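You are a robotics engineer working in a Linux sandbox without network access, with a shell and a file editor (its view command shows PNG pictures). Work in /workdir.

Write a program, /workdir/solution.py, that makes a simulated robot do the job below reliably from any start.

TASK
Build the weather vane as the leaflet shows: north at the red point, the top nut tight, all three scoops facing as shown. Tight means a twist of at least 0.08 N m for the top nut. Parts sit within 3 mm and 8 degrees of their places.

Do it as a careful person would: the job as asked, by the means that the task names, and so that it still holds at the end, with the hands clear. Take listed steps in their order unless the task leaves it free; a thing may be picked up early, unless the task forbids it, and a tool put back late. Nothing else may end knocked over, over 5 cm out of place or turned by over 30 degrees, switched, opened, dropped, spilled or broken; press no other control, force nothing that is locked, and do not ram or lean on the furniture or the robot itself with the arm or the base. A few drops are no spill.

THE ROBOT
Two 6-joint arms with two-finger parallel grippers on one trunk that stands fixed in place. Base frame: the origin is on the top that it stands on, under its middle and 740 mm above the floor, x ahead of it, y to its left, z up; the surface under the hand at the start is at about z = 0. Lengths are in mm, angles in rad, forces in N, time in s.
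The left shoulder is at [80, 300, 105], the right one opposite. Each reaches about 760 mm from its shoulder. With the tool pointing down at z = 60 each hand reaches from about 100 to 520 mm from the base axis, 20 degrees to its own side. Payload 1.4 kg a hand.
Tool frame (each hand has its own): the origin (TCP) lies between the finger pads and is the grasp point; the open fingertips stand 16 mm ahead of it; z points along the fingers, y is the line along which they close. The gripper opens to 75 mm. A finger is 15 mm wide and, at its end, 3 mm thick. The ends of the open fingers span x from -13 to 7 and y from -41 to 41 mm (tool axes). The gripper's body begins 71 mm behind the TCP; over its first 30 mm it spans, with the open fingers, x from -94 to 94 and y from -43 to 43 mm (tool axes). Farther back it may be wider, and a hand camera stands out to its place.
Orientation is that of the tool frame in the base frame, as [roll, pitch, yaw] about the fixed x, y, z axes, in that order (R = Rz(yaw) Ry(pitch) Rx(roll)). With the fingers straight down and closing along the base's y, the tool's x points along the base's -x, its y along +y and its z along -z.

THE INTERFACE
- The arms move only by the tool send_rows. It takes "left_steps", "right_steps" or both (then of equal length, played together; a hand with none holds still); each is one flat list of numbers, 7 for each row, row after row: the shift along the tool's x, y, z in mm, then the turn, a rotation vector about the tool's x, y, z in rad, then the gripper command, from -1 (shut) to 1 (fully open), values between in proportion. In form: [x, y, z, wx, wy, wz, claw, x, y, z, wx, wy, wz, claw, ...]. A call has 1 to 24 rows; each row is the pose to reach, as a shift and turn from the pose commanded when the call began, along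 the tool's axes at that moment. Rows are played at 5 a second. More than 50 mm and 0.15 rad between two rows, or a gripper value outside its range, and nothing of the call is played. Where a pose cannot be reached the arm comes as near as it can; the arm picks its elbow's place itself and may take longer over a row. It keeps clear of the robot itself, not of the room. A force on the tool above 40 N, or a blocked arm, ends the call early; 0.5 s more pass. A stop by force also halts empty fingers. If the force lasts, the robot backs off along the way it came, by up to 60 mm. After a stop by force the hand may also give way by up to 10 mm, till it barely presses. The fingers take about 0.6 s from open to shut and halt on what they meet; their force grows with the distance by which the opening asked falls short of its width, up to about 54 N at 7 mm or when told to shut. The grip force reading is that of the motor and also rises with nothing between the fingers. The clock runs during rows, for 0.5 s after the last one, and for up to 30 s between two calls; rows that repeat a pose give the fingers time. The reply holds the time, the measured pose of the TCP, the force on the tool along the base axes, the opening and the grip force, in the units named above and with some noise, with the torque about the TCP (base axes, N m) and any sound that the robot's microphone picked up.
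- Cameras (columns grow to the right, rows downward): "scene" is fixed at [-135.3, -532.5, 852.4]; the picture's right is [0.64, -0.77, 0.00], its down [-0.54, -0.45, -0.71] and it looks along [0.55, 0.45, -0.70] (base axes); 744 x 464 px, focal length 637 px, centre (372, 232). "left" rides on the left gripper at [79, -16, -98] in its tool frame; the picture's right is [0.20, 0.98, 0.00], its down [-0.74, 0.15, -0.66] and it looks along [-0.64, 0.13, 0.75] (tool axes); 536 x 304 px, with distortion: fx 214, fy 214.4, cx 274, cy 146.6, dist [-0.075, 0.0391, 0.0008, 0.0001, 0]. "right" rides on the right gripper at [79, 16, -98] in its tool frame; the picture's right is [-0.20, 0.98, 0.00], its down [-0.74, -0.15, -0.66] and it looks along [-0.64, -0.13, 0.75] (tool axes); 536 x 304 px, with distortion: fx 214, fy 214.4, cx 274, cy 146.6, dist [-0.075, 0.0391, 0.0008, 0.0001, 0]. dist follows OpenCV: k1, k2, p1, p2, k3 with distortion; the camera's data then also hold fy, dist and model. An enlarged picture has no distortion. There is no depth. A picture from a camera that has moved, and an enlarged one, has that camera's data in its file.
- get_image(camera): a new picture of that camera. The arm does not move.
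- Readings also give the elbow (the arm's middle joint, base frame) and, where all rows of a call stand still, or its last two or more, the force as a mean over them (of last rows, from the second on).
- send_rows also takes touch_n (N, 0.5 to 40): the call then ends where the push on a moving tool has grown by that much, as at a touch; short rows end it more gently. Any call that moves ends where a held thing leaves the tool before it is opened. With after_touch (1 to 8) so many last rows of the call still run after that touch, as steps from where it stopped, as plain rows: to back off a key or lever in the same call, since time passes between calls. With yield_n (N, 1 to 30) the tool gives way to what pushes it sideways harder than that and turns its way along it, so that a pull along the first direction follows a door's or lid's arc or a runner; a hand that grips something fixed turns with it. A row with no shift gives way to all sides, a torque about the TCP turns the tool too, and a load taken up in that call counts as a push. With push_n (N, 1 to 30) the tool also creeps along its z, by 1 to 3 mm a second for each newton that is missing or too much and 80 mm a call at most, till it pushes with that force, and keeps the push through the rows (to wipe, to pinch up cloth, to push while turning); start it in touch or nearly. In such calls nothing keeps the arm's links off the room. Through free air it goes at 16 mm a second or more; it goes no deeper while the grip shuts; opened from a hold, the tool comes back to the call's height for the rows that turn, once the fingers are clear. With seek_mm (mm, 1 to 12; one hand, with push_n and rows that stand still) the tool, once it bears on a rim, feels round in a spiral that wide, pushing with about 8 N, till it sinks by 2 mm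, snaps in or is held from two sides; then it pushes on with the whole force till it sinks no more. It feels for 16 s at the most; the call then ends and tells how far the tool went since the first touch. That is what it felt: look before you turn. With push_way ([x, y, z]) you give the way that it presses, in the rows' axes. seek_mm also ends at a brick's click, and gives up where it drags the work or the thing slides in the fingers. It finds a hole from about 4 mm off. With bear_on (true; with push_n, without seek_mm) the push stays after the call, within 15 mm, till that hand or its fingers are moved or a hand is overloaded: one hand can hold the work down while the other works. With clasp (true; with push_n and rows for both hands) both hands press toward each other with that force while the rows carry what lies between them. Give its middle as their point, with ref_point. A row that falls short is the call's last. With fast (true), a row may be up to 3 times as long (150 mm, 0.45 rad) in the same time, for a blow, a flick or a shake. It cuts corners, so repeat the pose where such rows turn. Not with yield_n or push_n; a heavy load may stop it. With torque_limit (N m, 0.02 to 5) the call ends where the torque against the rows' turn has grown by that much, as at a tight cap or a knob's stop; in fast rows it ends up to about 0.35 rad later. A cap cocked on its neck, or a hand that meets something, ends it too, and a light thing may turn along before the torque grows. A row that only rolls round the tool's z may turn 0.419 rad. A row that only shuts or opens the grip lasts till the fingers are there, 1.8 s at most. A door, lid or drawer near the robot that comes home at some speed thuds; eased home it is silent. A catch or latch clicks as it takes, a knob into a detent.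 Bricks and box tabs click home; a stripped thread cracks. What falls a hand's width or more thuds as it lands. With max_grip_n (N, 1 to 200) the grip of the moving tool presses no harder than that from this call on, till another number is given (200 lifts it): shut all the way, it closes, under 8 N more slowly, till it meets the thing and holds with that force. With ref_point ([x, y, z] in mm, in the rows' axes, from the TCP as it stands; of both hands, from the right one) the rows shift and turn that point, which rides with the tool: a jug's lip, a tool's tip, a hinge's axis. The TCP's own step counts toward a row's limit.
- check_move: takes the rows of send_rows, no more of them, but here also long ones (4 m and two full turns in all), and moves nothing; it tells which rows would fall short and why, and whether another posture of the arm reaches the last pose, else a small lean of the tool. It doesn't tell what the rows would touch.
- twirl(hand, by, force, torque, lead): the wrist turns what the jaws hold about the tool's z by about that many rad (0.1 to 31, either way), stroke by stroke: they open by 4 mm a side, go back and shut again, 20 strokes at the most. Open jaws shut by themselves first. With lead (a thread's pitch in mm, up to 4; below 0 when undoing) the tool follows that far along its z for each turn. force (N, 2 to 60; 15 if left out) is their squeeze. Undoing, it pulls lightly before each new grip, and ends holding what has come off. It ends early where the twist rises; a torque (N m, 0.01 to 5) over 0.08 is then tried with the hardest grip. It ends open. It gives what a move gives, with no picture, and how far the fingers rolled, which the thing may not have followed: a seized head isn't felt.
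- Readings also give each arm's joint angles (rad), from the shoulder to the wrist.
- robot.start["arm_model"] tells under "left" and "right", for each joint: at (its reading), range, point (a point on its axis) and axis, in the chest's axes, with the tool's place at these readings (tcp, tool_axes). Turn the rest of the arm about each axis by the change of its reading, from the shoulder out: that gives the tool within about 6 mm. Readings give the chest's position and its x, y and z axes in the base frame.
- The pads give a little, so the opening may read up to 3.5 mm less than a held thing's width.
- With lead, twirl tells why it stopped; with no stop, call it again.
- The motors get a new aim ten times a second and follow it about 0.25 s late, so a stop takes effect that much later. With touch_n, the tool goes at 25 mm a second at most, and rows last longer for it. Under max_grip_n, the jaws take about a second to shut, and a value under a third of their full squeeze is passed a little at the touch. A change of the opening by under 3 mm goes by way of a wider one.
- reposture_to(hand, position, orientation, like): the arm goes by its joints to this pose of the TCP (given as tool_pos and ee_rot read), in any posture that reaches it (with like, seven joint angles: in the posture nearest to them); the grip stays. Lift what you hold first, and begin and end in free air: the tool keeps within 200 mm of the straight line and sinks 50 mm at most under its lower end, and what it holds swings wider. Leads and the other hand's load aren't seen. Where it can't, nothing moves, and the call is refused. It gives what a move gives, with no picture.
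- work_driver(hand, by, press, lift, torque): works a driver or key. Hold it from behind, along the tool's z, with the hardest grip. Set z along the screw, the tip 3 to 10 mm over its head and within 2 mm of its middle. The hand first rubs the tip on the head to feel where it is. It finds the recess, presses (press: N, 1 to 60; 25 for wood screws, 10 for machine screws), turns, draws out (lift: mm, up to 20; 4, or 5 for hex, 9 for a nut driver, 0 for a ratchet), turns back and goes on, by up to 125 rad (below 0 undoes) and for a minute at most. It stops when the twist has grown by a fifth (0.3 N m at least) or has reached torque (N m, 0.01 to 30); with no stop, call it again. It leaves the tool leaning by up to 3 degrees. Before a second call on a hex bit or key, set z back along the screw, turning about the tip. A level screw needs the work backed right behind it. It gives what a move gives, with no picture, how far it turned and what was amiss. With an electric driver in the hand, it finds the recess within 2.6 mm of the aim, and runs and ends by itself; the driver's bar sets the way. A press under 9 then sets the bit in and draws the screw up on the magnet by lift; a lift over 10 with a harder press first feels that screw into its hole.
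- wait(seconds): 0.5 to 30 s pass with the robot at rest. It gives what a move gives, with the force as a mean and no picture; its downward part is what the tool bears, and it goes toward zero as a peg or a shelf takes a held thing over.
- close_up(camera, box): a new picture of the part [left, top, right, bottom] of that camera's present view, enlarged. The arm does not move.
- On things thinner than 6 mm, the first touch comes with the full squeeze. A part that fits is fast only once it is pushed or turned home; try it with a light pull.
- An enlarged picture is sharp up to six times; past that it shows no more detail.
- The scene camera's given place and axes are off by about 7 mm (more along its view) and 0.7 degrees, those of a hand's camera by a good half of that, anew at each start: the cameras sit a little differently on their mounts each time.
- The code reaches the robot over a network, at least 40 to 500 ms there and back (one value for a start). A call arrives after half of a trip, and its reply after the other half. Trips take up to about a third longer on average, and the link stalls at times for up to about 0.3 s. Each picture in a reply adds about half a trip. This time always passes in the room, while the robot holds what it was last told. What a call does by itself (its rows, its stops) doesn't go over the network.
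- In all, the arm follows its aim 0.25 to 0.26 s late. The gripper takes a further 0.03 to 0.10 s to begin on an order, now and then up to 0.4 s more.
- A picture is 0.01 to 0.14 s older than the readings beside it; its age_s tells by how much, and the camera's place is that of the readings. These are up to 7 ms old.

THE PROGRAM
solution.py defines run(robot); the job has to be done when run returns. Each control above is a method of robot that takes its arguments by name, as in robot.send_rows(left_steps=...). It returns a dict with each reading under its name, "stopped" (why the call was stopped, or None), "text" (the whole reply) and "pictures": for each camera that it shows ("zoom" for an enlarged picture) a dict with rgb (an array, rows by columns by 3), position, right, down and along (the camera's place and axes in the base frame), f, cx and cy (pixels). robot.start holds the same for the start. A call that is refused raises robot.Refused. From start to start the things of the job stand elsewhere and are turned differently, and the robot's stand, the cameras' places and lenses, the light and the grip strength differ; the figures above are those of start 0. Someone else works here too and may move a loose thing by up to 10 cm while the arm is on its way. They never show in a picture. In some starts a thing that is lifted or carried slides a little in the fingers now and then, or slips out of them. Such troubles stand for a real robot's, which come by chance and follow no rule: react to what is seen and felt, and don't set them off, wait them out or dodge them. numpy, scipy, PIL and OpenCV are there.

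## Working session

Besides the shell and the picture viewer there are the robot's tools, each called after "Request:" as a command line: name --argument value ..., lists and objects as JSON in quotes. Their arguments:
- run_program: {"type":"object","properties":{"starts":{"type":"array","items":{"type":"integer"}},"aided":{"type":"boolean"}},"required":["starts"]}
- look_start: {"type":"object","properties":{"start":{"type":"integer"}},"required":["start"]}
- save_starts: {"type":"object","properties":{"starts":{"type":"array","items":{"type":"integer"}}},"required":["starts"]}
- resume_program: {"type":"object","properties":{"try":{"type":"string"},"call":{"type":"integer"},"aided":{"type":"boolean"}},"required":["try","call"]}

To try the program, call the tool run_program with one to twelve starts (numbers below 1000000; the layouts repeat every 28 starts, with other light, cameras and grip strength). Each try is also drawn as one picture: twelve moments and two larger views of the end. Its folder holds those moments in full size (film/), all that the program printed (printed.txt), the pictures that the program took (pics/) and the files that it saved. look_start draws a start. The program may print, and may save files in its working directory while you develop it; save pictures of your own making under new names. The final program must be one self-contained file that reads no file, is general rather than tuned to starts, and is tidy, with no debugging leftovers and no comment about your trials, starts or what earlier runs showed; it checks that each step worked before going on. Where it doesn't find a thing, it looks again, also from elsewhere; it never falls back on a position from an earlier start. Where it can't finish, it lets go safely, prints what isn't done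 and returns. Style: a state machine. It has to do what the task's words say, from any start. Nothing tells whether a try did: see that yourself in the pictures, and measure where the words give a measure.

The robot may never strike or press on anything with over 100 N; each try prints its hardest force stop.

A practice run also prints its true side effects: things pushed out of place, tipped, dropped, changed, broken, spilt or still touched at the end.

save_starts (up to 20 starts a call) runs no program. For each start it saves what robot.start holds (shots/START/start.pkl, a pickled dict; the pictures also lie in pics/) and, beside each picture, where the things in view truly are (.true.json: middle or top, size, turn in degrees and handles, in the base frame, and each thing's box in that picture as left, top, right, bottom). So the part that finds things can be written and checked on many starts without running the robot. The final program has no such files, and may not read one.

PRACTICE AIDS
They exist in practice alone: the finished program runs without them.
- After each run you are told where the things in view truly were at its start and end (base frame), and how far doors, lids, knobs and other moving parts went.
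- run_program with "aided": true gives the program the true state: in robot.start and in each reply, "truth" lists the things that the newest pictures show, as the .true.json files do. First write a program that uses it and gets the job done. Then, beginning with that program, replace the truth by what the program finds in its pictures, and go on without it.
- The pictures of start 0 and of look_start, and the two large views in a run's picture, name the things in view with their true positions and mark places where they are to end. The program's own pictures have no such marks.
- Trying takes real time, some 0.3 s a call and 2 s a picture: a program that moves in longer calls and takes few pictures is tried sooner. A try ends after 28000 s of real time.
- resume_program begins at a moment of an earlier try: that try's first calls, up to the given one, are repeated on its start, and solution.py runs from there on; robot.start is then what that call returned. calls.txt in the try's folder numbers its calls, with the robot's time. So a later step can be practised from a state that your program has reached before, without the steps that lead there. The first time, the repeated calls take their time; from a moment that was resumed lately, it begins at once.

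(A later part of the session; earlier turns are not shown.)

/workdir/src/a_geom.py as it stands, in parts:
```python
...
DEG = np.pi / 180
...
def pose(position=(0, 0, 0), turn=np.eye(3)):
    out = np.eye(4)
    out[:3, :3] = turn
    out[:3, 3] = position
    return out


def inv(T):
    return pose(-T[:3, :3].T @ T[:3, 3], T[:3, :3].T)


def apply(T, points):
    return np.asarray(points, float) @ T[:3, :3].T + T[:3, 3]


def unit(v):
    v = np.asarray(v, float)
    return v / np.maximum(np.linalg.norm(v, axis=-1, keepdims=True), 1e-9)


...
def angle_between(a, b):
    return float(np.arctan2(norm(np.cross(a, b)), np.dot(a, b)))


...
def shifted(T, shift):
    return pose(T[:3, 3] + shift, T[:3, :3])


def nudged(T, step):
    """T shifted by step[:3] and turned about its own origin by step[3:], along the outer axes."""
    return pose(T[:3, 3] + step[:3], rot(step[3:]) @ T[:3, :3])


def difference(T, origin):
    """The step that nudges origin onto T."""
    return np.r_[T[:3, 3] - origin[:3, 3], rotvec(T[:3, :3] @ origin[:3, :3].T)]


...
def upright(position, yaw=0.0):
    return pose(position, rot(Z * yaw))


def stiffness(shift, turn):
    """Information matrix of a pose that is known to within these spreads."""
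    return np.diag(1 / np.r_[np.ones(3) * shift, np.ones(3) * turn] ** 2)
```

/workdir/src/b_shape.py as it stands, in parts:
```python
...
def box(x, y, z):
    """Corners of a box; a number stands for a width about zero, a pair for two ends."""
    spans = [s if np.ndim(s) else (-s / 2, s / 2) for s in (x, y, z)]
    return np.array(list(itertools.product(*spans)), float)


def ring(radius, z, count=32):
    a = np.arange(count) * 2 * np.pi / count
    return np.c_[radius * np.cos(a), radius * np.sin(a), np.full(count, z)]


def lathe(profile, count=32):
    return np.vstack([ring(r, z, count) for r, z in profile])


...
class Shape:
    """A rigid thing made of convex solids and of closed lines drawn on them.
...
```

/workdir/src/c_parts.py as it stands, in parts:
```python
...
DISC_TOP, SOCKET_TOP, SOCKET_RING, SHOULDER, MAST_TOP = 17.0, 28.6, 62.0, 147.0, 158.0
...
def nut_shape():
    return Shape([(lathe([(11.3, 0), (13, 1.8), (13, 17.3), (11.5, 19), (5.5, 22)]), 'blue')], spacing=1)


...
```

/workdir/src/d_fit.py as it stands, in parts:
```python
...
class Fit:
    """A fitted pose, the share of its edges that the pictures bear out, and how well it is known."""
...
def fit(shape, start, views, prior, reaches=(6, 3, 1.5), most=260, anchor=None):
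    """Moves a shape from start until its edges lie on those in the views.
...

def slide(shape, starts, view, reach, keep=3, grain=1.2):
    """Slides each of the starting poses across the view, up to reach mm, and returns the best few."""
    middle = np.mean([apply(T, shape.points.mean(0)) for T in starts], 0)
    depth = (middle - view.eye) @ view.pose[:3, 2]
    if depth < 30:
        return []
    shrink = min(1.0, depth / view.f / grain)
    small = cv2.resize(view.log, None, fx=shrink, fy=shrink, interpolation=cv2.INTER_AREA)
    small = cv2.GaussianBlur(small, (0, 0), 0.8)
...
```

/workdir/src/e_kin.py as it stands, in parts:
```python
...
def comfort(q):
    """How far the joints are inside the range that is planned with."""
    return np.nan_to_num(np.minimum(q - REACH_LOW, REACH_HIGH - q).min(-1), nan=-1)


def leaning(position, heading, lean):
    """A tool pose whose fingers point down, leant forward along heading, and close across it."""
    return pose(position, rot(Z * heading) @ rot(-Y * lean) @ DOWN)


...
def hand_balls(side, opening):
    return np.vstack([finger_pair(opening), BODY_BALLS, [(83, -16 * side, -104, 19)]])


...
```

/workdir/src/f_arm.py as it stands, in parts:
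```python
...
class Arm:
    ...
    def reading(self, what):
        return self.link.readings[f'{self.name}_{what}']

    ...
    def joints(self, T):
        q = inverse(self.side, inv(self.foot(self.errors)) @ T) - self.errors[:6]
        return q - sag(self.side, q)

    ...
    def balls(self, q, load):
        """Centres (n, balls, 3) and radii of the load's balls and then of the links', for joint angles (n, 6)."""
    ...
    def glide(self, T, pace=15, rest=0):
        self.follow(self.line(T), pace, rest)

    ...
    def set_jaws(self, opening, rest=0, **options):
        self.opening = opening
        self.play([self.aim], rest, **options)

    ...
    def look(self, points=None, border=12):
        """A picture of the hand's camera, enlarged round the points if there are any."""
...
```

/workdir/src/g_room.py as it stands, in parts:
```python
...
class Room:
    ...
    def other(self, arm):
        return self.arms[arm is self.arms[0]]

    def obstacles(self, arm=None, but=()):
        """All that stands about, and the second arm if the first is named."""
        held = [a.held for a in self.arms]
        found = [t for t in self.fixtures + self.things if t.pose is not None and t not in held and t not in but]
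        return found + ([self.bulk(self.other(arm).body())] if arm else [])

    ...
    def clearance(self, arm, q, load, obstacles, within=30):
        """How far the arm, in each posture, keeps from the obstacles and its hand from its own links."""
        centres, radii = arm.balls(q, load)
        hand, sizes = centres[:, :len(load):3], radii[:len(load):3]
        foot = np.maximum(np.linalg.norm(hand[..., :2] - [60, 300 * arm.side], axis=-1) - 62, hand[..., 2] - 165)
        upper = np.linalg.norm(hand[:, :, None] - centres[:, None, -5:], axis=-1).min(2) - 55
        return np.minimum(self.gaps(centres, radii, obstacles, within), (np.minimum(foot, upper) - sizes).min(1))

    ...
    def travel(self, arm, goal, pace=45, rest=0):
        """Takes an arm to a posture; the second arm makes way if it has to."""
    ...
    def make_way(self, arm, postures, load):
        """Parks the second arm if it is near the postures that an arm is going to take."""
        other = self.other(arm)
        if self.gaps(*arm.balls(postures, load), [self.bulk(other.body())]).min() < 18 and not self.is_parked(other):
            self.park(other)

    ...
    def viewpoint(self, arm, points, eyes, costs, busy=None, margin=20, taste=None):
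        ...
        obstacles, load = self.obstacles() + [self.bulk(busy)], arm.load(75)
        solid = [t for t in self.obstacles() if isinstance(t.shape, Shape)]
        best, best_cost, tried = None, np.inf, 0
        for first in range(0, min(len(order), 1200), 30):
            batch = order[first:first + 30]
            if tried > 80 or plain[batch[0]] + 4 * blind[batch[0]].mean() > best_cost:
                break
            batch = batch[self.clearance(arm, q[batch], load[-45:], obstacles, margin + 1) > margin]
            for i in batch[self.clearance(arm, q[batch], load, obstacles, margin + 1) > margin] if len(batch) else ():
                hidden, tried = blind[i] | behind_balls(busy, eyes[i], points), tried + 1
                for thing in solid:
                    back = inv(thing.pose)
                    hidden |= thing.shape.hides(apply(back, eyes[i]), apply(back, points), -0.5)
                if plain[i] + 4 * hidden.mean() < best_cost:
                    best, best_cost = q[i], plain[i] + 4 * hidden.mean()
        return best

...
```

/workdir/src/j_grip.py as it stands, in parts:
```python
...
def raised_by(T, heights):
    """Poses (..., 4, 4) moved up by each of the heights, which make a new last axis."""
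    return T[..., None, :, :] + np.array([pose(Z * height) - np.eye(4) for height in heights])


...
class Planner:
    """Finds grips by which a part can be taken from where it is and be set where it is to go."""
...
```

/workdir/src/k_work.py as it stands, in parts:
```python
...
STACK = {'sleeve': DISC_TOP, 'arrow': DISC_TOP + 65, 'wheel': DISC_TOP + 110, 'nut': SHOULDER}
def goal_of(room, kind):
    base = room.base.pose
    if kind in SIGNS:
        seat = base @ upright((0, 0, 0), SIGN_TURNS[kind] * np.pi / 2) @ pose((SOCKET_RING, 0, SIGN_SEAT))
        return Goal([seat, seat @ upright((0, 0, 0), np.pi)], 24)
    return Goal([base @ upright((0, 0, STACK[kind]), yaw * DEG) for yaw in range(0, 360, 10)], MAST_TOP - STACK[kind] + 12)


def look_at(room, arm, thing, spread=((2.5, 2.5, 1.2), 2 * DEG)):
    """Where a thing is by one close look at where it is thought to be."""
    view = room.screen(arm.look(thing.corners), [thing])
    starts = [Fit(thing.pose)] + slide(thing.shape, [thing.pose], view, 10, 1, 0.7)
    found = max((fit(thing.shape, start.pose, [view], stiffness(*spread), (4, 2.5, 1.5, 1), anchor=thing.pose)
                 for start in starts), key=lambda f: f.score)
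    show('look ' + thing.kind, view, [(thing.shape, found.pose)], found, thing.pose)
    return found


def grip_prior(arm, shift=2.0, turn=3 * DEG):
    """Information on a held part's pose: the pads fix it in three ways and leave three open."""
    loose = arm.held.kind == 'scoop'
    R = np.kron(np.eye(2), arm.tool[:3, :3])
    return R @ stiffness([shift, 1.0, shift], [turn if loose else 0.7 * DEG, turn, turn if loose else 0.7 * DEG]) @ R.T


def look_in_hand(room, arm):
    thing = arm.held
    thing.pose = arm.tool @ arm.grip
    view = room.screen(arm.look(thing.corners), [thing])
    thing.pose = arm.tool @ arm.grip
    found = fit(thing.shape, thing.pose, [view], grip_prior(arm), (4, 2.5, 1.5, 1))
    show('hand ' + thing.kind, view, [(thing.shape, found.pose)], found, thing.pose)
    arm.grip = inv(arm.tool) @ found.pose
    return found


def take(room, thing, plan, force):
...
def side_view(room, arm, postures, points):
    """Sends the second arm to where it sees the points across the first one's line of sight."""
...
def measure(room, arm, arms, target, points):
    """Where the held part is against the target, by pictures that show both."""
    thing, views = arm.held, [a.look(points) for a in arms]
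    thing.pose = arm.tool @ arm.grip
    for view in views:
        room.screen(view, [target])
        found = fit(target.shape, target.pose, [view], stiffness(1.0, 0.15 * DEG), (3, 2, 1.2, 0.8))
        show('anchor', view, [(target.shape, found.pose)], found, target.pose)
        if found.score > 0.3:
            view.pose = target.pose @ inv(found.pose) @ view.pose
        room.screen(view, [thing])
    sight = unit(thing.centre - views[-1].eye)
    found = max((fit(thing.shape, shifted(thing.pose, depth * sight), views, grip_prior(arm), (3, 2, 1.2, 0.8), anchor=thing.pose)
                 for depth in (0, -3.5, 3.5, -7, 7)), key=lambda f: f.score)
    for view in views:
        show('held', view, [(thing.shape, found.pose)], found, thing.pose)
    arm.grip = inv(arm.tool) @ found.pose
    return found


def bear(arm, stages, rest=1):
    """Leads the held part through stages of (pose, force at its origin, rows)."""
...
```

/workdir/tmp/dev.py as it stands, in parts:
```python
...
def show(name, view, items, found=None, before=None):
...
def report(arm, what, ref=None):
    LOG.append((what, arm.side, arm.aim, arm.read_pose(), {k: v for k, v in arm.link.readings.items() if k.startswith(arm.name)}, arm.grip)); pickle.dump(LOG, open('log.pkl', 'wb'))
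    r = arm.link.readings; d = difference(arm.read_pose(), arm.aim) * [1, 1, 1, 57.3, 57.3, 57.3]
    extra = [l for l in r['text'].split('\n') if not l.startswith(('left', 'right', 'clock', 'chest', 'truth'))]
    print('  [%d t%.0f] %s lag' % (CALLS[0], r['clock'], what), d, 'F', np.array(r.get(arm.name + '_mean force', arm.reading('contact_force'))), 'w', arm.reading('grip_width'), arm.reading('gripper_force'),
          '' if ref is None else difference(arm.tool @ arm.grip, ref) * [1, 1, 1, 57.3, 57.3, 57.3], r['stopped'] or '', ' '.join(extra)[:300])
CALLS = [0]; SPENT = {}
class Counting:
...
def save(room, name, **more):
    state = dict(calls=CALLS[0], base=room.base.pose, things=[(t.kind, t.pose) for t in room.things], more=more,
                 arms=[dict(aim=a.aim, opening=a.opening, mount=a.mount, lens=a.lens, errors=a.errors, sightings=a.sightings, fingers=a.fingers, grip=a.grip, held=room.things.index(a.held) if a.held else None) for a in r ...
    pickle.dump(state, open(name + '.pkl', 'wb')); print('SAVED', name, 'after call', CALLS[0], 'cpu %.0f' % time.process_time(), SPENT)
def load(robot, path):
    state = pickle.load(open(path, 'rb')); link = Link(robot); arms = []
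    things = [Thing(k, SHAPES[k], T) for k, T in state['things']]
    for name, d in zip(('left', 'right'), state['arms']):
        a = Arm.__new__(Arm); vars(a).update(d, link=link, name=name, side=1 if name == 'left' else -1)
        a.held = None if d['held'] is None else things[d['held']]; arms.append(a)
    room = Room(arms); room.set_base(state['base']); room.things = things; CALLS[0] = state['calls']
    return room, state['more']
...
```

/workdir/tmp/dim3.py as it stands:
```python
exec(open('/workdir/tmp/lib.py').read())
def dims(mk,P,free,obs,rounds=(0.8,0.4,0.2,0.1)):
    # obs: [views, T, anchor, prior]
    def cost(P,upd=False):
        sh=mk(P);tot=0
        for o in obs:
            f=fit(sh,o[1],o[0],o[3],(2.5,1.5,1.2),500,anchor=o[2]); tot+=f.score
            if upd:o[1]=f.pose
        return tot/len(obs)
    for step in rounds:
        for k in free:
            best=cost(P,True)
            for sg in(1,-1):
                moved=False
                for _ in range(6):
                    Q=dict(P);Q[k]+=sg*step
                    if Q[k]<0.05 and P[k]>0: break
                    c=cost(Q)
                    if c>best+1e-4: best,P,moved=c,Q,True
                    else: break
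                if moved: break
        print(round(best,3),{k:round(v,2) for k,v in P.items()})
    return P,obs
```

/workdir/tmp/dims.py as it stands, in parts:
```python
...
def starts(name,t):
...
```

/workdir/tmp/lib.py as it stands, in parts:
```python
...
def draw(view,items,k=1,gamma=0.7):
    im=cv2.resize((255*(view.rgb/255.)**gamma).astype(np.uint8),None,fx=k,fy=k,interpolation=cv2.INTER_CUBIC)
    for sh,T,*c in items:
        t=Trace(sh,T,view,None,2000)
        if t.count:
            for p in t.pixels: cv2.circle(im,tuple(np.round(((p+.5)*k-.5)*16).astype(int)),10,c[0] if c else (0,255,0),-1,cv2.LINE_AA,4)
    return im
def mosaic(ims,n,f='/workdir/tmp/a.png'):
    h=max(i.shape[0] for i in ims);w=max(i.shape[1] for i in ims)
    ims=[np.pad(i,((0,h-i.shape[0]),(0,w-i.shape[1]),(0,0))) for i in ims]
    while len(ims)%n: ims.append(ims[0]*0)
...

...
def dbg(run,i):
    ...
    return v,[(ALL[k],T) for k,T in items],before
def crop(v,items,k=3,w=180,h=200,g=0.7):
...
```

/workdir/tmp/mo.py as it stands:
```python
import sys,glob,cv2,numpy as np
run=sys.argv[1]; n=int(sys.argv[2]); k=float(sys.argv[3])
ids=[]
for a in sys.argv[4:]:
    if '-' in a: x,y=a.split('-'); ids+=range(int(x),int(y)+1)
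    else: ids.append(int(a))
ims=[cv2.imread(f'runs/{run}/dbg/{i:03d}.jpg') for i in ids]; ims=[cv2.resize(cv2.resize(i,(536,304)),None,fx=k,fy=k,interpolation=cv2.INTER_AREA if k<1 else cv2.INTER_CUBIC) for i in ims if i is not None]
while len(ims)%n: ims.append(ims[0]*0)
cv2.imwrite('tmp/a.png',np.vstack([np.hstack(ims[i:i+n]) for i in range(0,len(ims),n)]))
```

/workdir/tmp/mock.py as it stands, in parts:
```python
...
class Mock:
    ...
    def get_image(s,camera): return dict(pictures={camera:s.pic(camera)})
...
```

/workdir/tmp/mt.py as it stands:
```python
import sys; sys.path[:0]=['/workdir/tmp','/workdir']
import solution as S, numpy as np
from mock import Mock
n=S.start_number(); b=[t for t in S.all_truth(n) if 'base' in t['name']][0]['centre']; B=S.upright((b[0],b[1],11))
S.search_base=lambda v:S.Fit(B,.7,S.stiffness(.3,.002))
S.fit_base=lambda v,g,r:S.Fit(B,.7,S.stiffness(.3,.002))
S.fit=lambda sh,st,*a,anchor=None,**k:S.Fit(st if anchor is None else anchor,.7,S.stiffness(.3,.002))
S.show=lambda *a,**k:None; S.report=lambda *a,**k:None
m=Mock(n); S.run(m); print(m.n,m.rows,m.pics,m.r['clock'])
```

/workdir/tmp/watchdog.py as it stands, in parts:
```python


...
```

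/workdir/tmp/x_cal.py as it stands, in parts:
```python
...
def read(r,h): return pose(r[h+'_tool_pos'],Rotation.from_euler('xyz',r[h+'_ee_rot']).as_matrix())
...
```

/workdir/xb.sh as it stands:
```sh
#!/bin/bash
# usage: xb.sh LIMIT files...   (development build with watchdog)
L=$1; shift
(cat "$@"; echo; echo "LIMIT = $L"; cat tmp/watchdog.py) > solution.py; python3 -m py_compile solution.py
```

View /workdir/tmp/a.png

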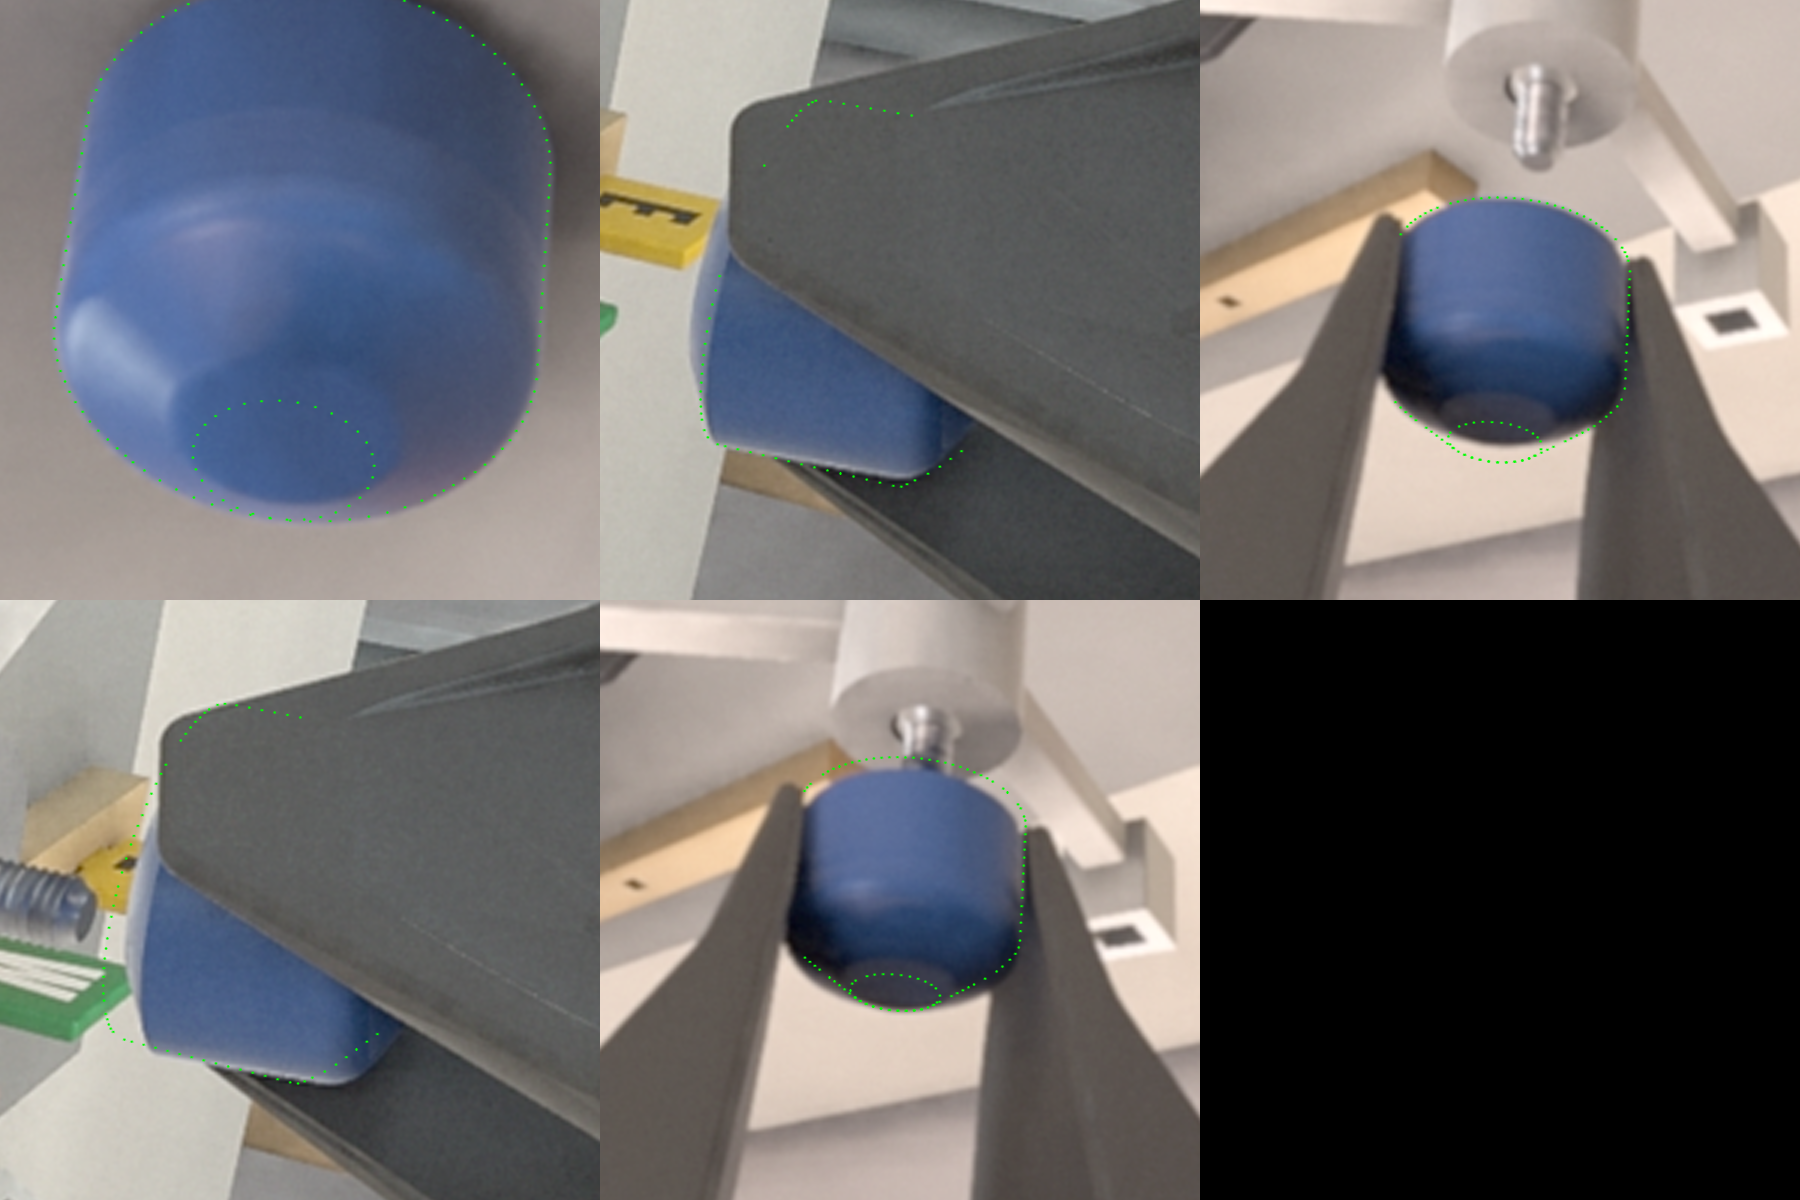

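```bash
cd /workdir && cat > tmp/t2.py <<'EOF'
exec(open('/workdir/tmp/dim3.py').read())
def mk(P): return Shape([(lathe([(P['r0'],0),(13,P['h0']),(13,P['h1']),(P['r2'],P['h2']),(P['r3'],22)]),'any')],[(ring(P['r3'],22),Z,'any')],spacing=1)
obs=[]
v,it,b=dbg('013_start0',14); obs.append([[v],b,b,stiffness((3,3,1),.5*DEG)])
v,it,b=dbg('013_start0',18); w=dbg('013_start0',19)[0]; T=shifted(b,-6*unit(b[:3,3]-w.eye)+[-.75,.15,-1.5]); obs.append([[v,w],T,T,stiffness(3,1*DEG)])
print(unit(v.eye-T[:3,3]))
v,it,b=dbg('013_start0',22); w=dbg('013_start0',23)[0]; T=shifted(b,-6*unit(b[:3,3]-w.eye)+[-.6,.4,-0.5]); obs.append([[v,w],T,T,stiffness(3,1*DEG)])
P,obs=dims(mk,dict(r0=8,h0=3,h1=17.5,r2=11.8,h2=19,r3=5.8),['h0','r0','h1','h2','r2','r3'],obs,(0.5,.25,.12))
sh=mk(P); mosaic([crop(v,[(sh,o[1])],2,220,220) for o in obs for v in o[0]],3)
for o in obs: print(difference(o[1],o[2])*[1,1,1,57,57,57])
EOF
python3 tmp/t2.py
```

```text
[-0.34 -0.9   0.28]
0.596 {'r0': 7.0, 'h0': 3.5, 'h1': 17.5, 'r2': 11.3, 'h2': 19, 'r3': 5.8}
0.599 {'r0': 7.0, 'h0': 3.5, 'h1': 17.5, 'r2': 11.3, 'h2': 19, 'r3': 6.05}
0.609 {'r0': 7.12, 'h0': 3.5, 'h1': 17.14, 'r2': 11.42, 'h2': 19.12, 'r3': 5.93}
[-1.36  2.08 -0.2   0.12 -0.11  0.  ]
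[-0.06 -0.12 -0.22 -0.78 -0.66  0.08]
[ 0.22 -0.09 -0.81 -1.55 -1.3  -0.09]
```

View /workdir/tmp/a.png

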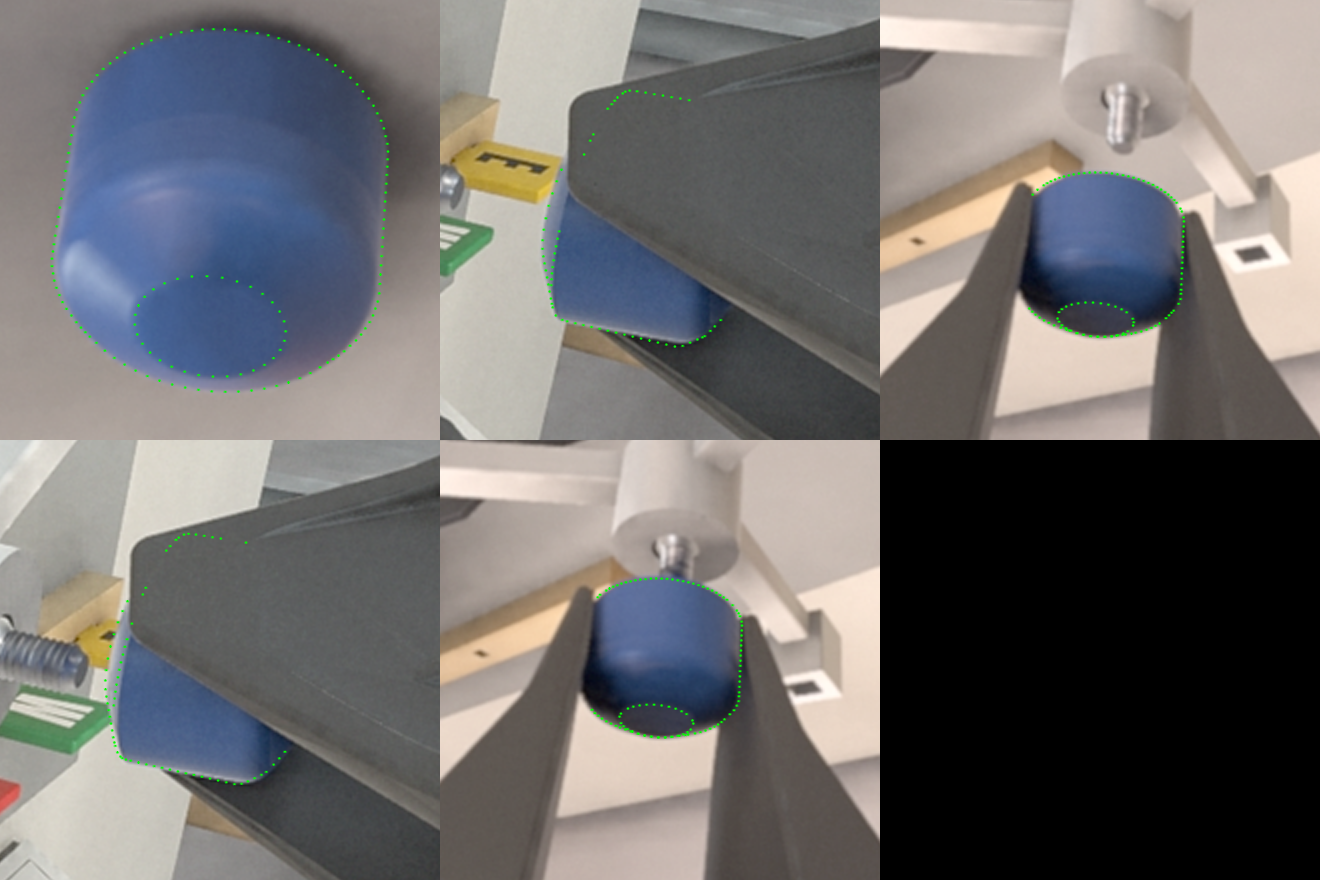

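```bash
cd /workdir && python3 - <<'EOF'
p='src/c_parts.py'; s=open(p).read()
s=s.replace("""    return Shape([(lathe([(11.3, 0), (13, 1.8), (13, 17.3), (11.5, 19), (5.5, 22)]), 'blue')], spacing=1)""",
"""    body = lathe([(7, 0), (13, 3.5), (13, 17.3), (11.4, 19.1), (5.9, 22)])
    return Shape([(body, 'any')], [(ring(5.9, 22), Z, 'any'), (ring(3, 0)[::-1], -Z, 'any')], 1)""")
open(p,'w').write(s)
p='src/d_fit.py'; s=open(p).read()
s=s.replace("def slide(",'''def best_fit(shape, starts, views, prior, anchor=None, tries=12, good=0.62, reaches=(4, 2.5, 1.5, 1)):
    """The best fit from the starts, shaken until it is good, as edges are easily mistaken for their neighbours."""
    anchor, random = starts[0] if anchor is None else anchor, np.random.default_rng(1)

    def merit(found):
        step = difference(found.pose, anchor)
        return found.score - 0.002 * step @ prior @ step

    best = max((fit(shape, start, views, prior, reaches, anchor=anchor) for start in starts), key=merit)
    for _ in range(tries):
        if best.score > good:
            break
        spread = np.linalg.cholesky(np.linalg.inv(prior + best.info * random.choice([3e-4, 2e-3])))
        start = nudged(best.pose, 1.3 * spread @ random.normal(size=6))
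        best = max(best, fit(shape, start, views, prior, reaches, anchor=anchor), key=merit)
    return best


def slide(''')
open(p,'w').write(s)
EOF
cat > tmp/t2.py <<'EOF'
exec(open('/workdir/tmp/lib.py').read())
ims=[]
for i in (1,2,3):
    v,it,b=dbg('013_start0',i); sh,T=it[0]
    for n in (0,4,8,16,32):
        t=time.time(); f=best_fit(sh,[T],[v],stiffness(4,5*DEG),tries=n,good=0.9); print(i,n,round(f.score,2),difference(f.pose,T)*[1,1,1,57,57,57],round(time.time()-t,2), f.pose[:3,3], angle_between(f.pose[:3,2],Z)/DEG)
    ims.append(draw(v,[(sh,f.pose)],1))
mosaic(ims,3)
EOF
python3 tmp/t2.py
```

```text
1 0 0.68 [-5.52 -0.23  6.39  2.13  1.6   0.67] 0.02 [ 542.02 -357.23    9.72] 8.22740480144688
1 4 0.68 [-5.46 -0.23  6.31  2.08  1.6   0.64] 0.1 [ 542.08 -357.23    9.64] 8.237447696707617
1 8 0.68 [-5.46 -0.23  6.31  2.08  1.6   0.64] 0.18 [ 542.08 -357.23    9.64] 8.237447696707617
1 16 0.75 [-6.59 -0.34  7.7   2.62  1.7   0.85] 0.33 [ 540.95 -357.35   11.03] 8.306249448419933
1 32 0.75 [-6.59 -0.34  7.7   2.62  1.7   0.85] 0.64 [ 540.95 -357.35   11.03] 8.305944310543254
2 0 0.7 [-1.35  2.38  2.9   2.75  1.06  0.79] 0.02 [ 541.96 -356.9    11.39] 8.272854618976194
2 4 0.7 [-1.35  2.39  2.91  2.76  1.05  0.79] 0.11 [ 541.95 -356.89   11.4 ] 8.269161377235871
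2 8 0.7 [-1.35  2.39  2.91  2.76  1.05  0.79] 0.23 [ 541.95 -356.89   11.4 ] 8.269161377235871
2 16 0.7 [-1.35  2.39  2.91  2.76  1.05  0.79] 0.37 [ 541.95 -356.89   11.4 ] 8.269161377235871
2 32 0.7 [-1.35  2.39  2.91  2.76  1.05  0.79] 0.74 [ 541.95 -356.89   11.4 ] 8.269161377235871
3 0 0.33 [ 0.23 -1.3  -0.49 -0.08 -0.52 -0.43] 0.02 [ 542.59 -361.16   24.1 ] 7.004602832157032
3 4 0.36 [ 1.4  -0.19  1.11  2.27  1.8  -2.57] 0.12 [ 543.76 -360.05   25.7 ] 8.192968884001559
3 8 0.38 [ 1.52 -0.39  1.87  4.47  3.36 -2.91] 0.23 [ 543.88 -360.24   26.46] 9.592537968468559
3 16 0.63 [ 0.86 -0.3   1.82  3.7   2.4  -1.92] 0.43 [ 543.22 -360.16   26.42] 8.59017509495983
3 32 0.64 [ 0.85 -0.3   1.82  3.69  2.43 -1.93] 0.86 [ 543.21 -360.16   26.41] 8.618130514555805
```

View /workdir/tmp/a.png

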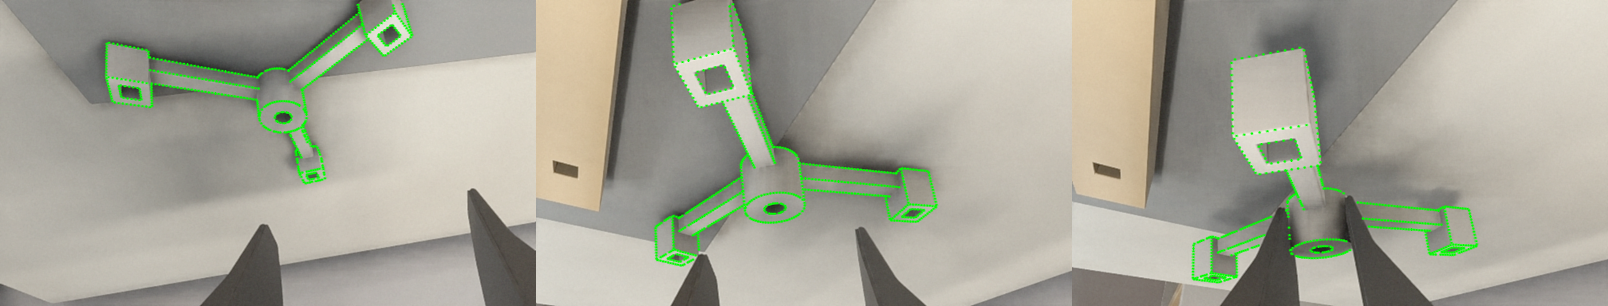

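```bash
cd /workdir && python3 - <<'EOF'
p='src/d_fit.py'; s=open(p).read()
s=s.replace("tries=12, good=0.62","tries=24, good=0.7"); open(p,'w').write(s)
p='src/k_work.py'; s=open(p).read()
s=s.replace("""    starts = [Fit(thing.pose)] + slide(thing.shape, [thing.pose], view, 10, 1, 0.7)
    found = max((fit(thing.shape, start.pose, [view], stiffness(*spread), (4, 2.5, 1.5, 1), anchor=thing.pose)
                 for start in starts), key=lambda f: f.score)
""","""    starts = [thing.pose] + [start.pose for start in slide(thing.shape, [thing.pose], view, 10, 1, 0.7)]
    found = best_fit(thing.shape, starts, [view], stiffness(*spread))
""")
s=s.replace("found = fit(thing.shape, thing.pose, [view], grip_prior(arm), (4, 2.5, 1.5, 1))","found = best_fit(thing.shape, [thing.pose], [view], grip_prior(arm))")
s=s.replace("""    found = max((fit(thing.shape, shifted(thing.pose, depth * sight), views, grip_prior(arm), (3, 2, 1.2, 0.8), anchor=thing.pose)
                 for depth in (0, -3.5, 3.5, -7, 7)), key=lambda f: f.score)
""","""    starts = [shifted(thing.pose, depth * sight) for depth in (0, -3.5, 3.5, -7, 7)]
    found = best_fit(thing.shape, starts, views, grip_prior(arm), reaches=(3, 2, 1.2, 0.8))
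""")
open(p,'w').write(s)
EOF
cat > tmp/x5.py <<'EOF'

def truth_of(reply, *names):
    return [(t['centre'], t['yaw'], t['tilt']) for t in reply.get('truth', []) if any(n in t['name'] for n in names)]

def turn_range(room, arm, thing, T, grip):
    yaws = np.arange(0, 720, 5) * DEG
    q = arm.joints(np.array([T @ upright((0, 0, 0), -y) @ grip for y in yaws]))
    ok = comfort(q) > 0.03
    ok[ok] = room.clearance(arm, q[ok], hand_balls(arm.side, 40), room.obstacles(but=[thing]), 10) > 2
    best, run = (0, 0), 0
    for i, o in enumerate(ok):
        run = run + 1 if o and (run == 0 or np.abs(q[i] - q[i - 1]).max() < 0.3) else 0
        best = max(best, (run, -i))
    return -yaws[-best[1] - best[0] + 1], (best[0] - 1) * 5 * DEG, q[-best[1] - best[0] + 1:-best[1] + 1]

def run(robot):
    robot = Counting(robot); room, more = load(robot, '/workdir/runs/013_start0/done_wheel.pkl')
    O = np.zeros(3); kind = 'nut'
    thing = [t for t in room.things if t.kind == kind][0]
    goal = goal_of(room, kind)
    for a in room.arms:
        for lean in range(10, 70, 10):
            print(a.name, lean, turn_range(room, a, thing, goal.poses[0], leaning((0, 0, 11), 0, lean * DEG) @ pose((3, 0, -6)))[1] / DEG)
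    P = Planner(room, thing); leans = np.arccos(-P.grips[:, 2, 2]) / DEG
    plan = P.plan(thing.pose, goal, room.arms, np.abs(leans - 40) / 10); arm = plan.arm
    first, span, qs = turn_range(room, arm, thing, plan.goal, plan.grip)
    print(kind, arm.name, 'cost', plan.cost, 'lean', angle_between(plan.grip[:3, 2], -Z) / DEG, span / DEG)
    take(room, thing, plan, 12)
    seat = plan.goal @ upright(O, first - 15 * DEG); top = MAST_TOP - STACK[kind]; span -= 15 * DEG
    q = arm.joints(raised_by(seat @ inv(arm.grip), (top + 10, top / 2, 0)))
    room.make_way(arm, np.vstack([q, qs]), arm.load()); room.travel(arm, q[0])
    points = apply(seat, box(16, 16, (top - 15, top + 25)))
    arms = [room.other(arm), arm] if side_view(room, arm, np.vstack([q, qs[::3]]), points) else [arm]
    points = apply(seat, box(24, 24, (top - 50, top + 40)))
    measure(room, arm, arms, room.base, points)
    at = lambda h, yaw=0: shifted(seat @ upright(O, -yaw), h * Z)
    arm.glide(at(top + 3) @ inv(arm.grip), 4, 2); report(arm, 'above', at(top))
    measure(room, arm, arms, room.base, points)
    last = [(at(top + 3), O, 0)]
    def go(name, *stages):
        bear(arm, [last[0], *stages], 2); last[0] = stages[-1]; report(arm, name, stages[-1][0] @ pose((0, 0, at(0)[2, 3] - stages[-1][0][2, 3])))
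        print('   torque', arm.reading('wrist_torque'), truth_of(robot._r.get_image(camera=arms[0].name), 'nut', 'wheel')); CALLS[0] += 1
        show(name, arms[0].look(apply(seat, box(30, 30, (-5, 35))), 4), [])
        return (arm.tool @ arm.grip)[2, 3] - at(0)[2, 3]
    go('down', (at(top - 2), -1.0 * Z, 5))
    h = go('down', (at(top - 3), -2.5 * Z, 4))
    save(room, 'nut_on', seat=seat, arm=arm.side, span=span, h=h)
    for k in range(4):
        last[0] = (at(h), -2.5 * Z, 0)
        h = go('turn', (at(h - 0.3, span), -2.5 * Z, int(span / 0.13) + 1))
        last[0] = (at(h, span), -2.5 * Z, 0)
        go('relax', (at(h, span), O, 2))
        arm.opening = 38; last[0] = (at(h, span), O, 0)
        go('back', (at(h, span), O, 2), (at(h), O, int(span / 0.13) + 1))
        arm.set_jaws(0, 2, max_grip_n=12); report(arm, 'shut', at(0))
    save(room, 'nut_turned', seat=seat, arm=arm.side, span=span, h=h)
EOF
./xb.sh 1200 src/*.py tmp/dev.py tmp/x5.py
```

```text
(no output)
```

Request:
resume_program --try "013_start0" --call 154 --aided true

```text
start 0: the program crashed; ended at 264 s after 0 calls; force stops 0; side effects: none; picture: runs/014_start0/film.png
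truly, at the start (base frame, mm): north sign middle [465.0, 250.0, 38.0], turned -90.0 degrees; east sign middle [465.0, 390.0, 38.0], turned -90.0 degrees; south sign middle [465.0, 180.0, 38.0], turned -90.0 degrees; west sign middle [465.0, 320.0, 38.0], turned -90.0 degrees; mast sleeve middle [369.0, 196.0, 44.0], turned -12.0 degrees; wind arrow middle [186.0, 103.0, 34.0], turned 103.0 degrees; three-armed wheel middle [553.0, -355.0, 18.0], turned 7.0 degrees; wind scoop middle [317.0, -227.0, 19.0], turned 78.0 degrees; wind scoop middle [361.0, -262.0, 19.0], turned 117.0 degrees; wind scoop middle [402.0, -390.0, 19.0], turned 91.0 degrees; top nut middle [210.0, -149.0, 22.0], turned -34.0 degrees; tennis ball middle [357.0, 515.0, 33.0], turned 96.0 degrees; weather vane leaflet middle [661.0, 218.0, 133.0], turned -88.0 degrees; grey play board middle [360.0, 0.0, 16.0], turned -90.0 degrees; compass base middle [320.0, 0.0, 90.0], turned -90.0 degrees
truly, at the end (base frame, mm): north sign middle [465.0, 250.0, 38.0], turned -90.0 degrees; east sign middle [465.0, 390.0, 38.0], turned -90.0 degrees; south sign middle [465.0, 180.0, 38.0], turned -90.0 degrees; west sign middle [465.0, 320.0, 38.0], turned -90.0 degrees; mast sleeve middle [320.0, 0.0, 61.0], turned -49.0 degrees; wind arrow middle [320.0, 1.0, 116.0], turned 80.0 degrees; three-armed wheel middle [314.0, 14.0, 148.0], turned 110.0 degrees; wind scoop middle [317.0, -227.0, 19.0], turned 78.0 degrees; wind scoop middle [361.0, -262.0, 19.0], turned 117.0 degrees; wind scoop middle [402.0, -390.0, 19.0], turned 91.0 degrees; compass base middle [320.0, 0.0, 90.0], turned -90.0 degrees; grey play board middle [360.0, 0.0, 16.0], turned -90.0 degrees; weather vane leaflet middle [661.0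, 218.0, 133.0], turned -88.0 degrees; tennis ball middle [357.0, 515.0, 33.0], turned 96.0 degrees
Traceback (most recent call last):
  File "solution.py", line 1607, in run
    return _inner_run(robot)
  File "solution.py", line 1555, in run
    print(a.name, lean, turn_range(room, a, thing, goal.poses[0], leaning((0, 0, 11), 0, lean * DEG) @ pose((3, 0, -6)))[1] / DEG)
                        ~~~~~~~~~~^^^^^^^^^^^^^^^^^^^^^^^^^^^^^^^^^^^^^^^^^^^^^^^^^^^^^^^^^^^^^^^^^^^^^^^^^^^^^^^^^^^^^^
  File "solution.py", line 1541, in turn_range
    ok[ok] = room.clearance(arm, q[ok], hand_balls(arm.side, 40), room.obstacles(but=[thing]), 10) > 2
             ~~~~~~~~~~~~~~^^^^^^^^^^^^^^^^^^^^^^^^^^^^^^^^^^^^^^^^^^^^^^^^^^^^^^^^^^^^^^^^^^^^^^^
  File "solution.py", line 966, in clearance
    return np.minimum(self.gaps(centres, radii, obstacles, within), (np.minimum(foot, upper) - sizes).min(1))
                      ~~~~~~~~~^^^^^^^^^^^^^^^^^^^^^^^^^^^^^^^^^^^
  File "solution.py", line 951, in gaps
    low, high = (centres - radii[:, None]).min((0, 1)), (centres + radii[:, None]).max((0, 1))
                ~~~~~~~~~~~~~~~~~~~~~~~~~~~~~~^^^^^^^^
ValueError: zero-size array to reduction operation minimum which has no identity
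```

```bash
cd /workdir && cut -c1-200 runs/014_start0/printed.txt | head -60; python3 tmp/mo.py 014_start0 4 0.8 1 2 5 6 9-20
```

```text
Traceback (most recent call last):
  File "solution.py", line 1607, in run
    return _inner_run(robot)
  File "solution.py", line 1555, in run
    print(a.name, lean, turn_range(room, a, thing, goal.poses[0], leaning((0, 0, 11), 0, lean * DEG) @ pose((3, 0, -6)))[1] / DEG)
                        ~~~~~~~~~~^^^^^^^^^^^^^^^^^^^^^^^^^^^^^^^^^^^^^^^^^^^^^^^^^^^^^^^^^^^^^^^^^^^^^^^^^^^^^^^^^^^^^^
  File "solution.py", line 1541, in turn_range
    ok[ok] = room.clearance(arm, q[ok], hand_balls(arm.side, 40), room.obstacles(but=[thing]), 10) > 2
             ~~~~~~~~~~~~~~^^^^^^^^^^^^^^^^^^^^^^^^^^^^^^^^^^^^^^^^^^^^^^^^^^^^^^^^^^^^^^^^^^^^^^^
  File "solution.py", line 966, in clearance
    return np.minimum(self.gaps(centres, radii, obstacles, within), (np.minimum(foot, upper) - sizes).min(1))
                      ~~~~~~~~~^^^^^^^^^^^^^^^^^^^^^^^^^^^^^^^^^^^
  File "solution.py", line 951, in gaps
    low, high = (centres - radii[:, None]).min((0, 1)), (centres + radii[:, None]).max((0, 1))
                ~~~~~~~~~~~~~~~~~~~~~~~~~~~~~~^^^^^^^^
ValueError: zero-size array to reduction operation minimum which has no identity[ WARN:0@0.014] global loadsave.cpp:275 findDecoder imread_('runs/014_start0/dbg/001.jpg'): can't open/read file: check file path/integrity
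[ WARN:0@0.014] global loadsave.cpp:275 findDecoder imread_('runs/014_start0/dbg/002.jpg'): can't open/read file: check file path/integrity
[ WARN:0@0.014] global loadsave.cpp:275 findDecoder imread_('runs/014_start0/dbg/005.jpg'): can't open/read file: check file path/integrity
[ WARN:0@0.014] global loadsave.cpp:275 findDecoder imread_('runs/014_start0/dbg/006.jpg'): can't open/read file: check file path/integrity
[ WARN:0@0.014] global loadsave.cpp:275 findDecoder imread_('runs/014_start0/dbg/009.jpg'): can't open/read file: check file path/integrity
[ WARN:0@0.014] global loadsave.cpp:275 findDecoder imread_('runs/014_start0/dbg/010.jpg'): can't open/read file: check file path/integrity
[ WARN:0@0.014] global loadsave.cpp:275 findDecoder imread_('runs/014_start0/dbg/011.jpg'): can't open/read file: check file path/integrity
[ WARN:0@0.014] global loadsave.cpp:275 findDecoder imread_('runs/014_start0/dbg/012.jpg'): can't open/read file: check file path/integrity
[ WARN:0@0.014] global loadsave.cpp:275 findDecoder imread_('runs/014_start0/dbg/013.jpg'): can't open/read file: check file path/integrity
[ WARN:0@0.014] global loadsave.cpp:275 findDecoder imread_('runs/014_start0/dbg/014.jpg'): can't open/read file: check file path/integrity
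[ WARN:0@0.014] global loadsave.cpp:275 findDecoder imread_('runs/014_start0/dbg/015.jpg'): can't open/read file: check file path/integrity
[ WARN:0@0.014] global loadsave.cpp:275 findDecoder imread_('runs/014_start0/dbg/016.jpg'): can't open/read file: check file path/integrity
[ WARN:0@0.014] global loadsave.cpp:275 findDecoder imread_('runs/014_start0/dbg/017.jpg'): can't open/read file: check file path/integrity
[ WARN:0@0.014] global loadsave.cpp:275 findDecoder imread_('runs/014_start0/dbg/018.jpg'): can't open/read file: check file path/integrity
[ WARN:0@0.014] global loadsave.cpp:275 findDecoder imread_('runs/014_start0/dbg/019.jpg'): can't open/read file: check file path/integrity
[ WARN:0@0.014] global loadsave.cpp:275 findDecoder imread_('runs/014_start0/dbg/020.jpg'): can't open/read file: check file path/integrity
Traceback (most recent call last):
  File "/workdir/tmp/mo.py", line 9, in <module>
    cv2.imwrite('tmp/a.png',np.vstack([np.hstack(ims[i:i+n]) for i in range(0,len(ims),n)]))
                            ~~~~~~~~~^^^^^^^^^^^^^^^^^^^^^^^^^^^^^^^^^^^^^^^^^^^^^^^^^^^^^^
ValueError: need at least one array to concatenate
```

View /workdir/tmp/a.png

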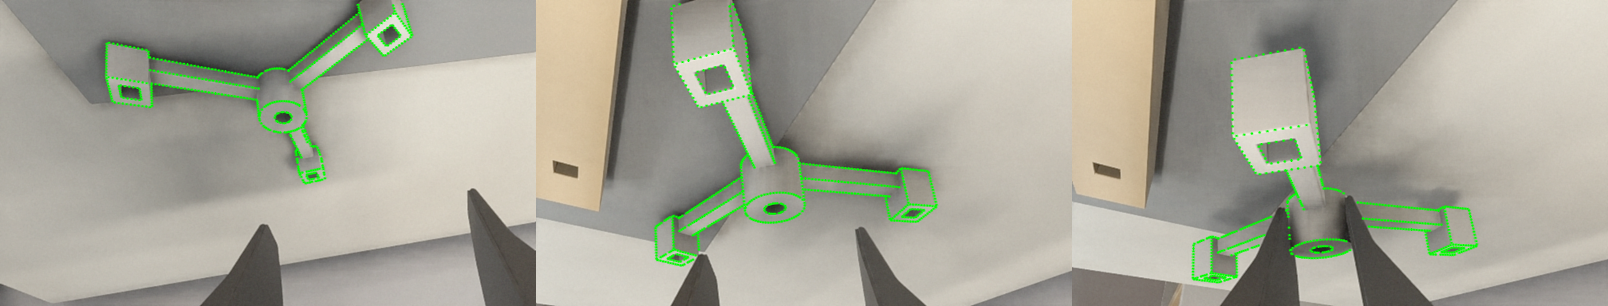

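```bash
cd /workdir && python3 - <<'EOF'
p='src/g_room.py'; s=open(p).read()
s=s.replace("""        centres, radii = arm.balls(q, load)
        hand, sizes""","""        if not len(q):
            return np.zeros(0)
        centres, radii = arm.balls(q, load)
        hand, sizes""")
s=s.replace(" > margin] if len(batch) else ():"," > margin]:")
open(p,'w').write(s)
p='tmp/mt.py'; s=open(p).read()
s=s.replace("m=Mock(n); S.run","""m=Mock(n)
if len(sys.argv)>1:
    import pickle; from scipy.spatial.transform import Rotation as Ro
    for h,a in zip(('left','right'),pickle.load(open(sys.argv[1],'rb'))['arms']):
        m.r[h+'_tool_pos']=list(a['aim'][:3,3]); m.r[h+'_ee_rot']=list(Ro.from_matrix(a['aim'][:3,:3]).as_euler('xyz')); m.r[h+'_grip_width']=a['opening']
    m.start=m.r
S.run""").replace("S.fit=lambda sh,st,*a,anchor=None,**k:S.Fit(st if anchor is None else anchor,.7,","S.fit=lambda sh,st,*a,anchor=None,**k:S.Fit(st if anchor is None else anchor,.75,")
open(p,'w').write(s)
EOF
./xb.sh 1200 src/*.py tmp/dev.py tmp/x5.py; cd tmp/m_start0; timeout 300 python3 ../mt.py /workdir/runs/013_start0/done_wheel.pkl | grep -v torque
```

```text
left 10 -5.0
left 20 110.0
left 30 130.0
left 40 140.0
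left 50 140.0
left 60 140.0
right 10 -5.0
right 20 95.0
right 30 125.00000000000001
right 40 135.0
right 50 135.0
right 60 135.0
nut left cost 2.9270001806510666 lean 29.99999999999999 130.0
SAVED nut_on after call 175 cpu 4 {'send_rows': [11, 0.0], 'close_up': [8, 0.0]}
SAVED nut_turned after call 215 cpu 4 {'send_rows': [27, 0.0], 'close_up': [20, 0.0]}
27 279 34 69.29999999999998
```

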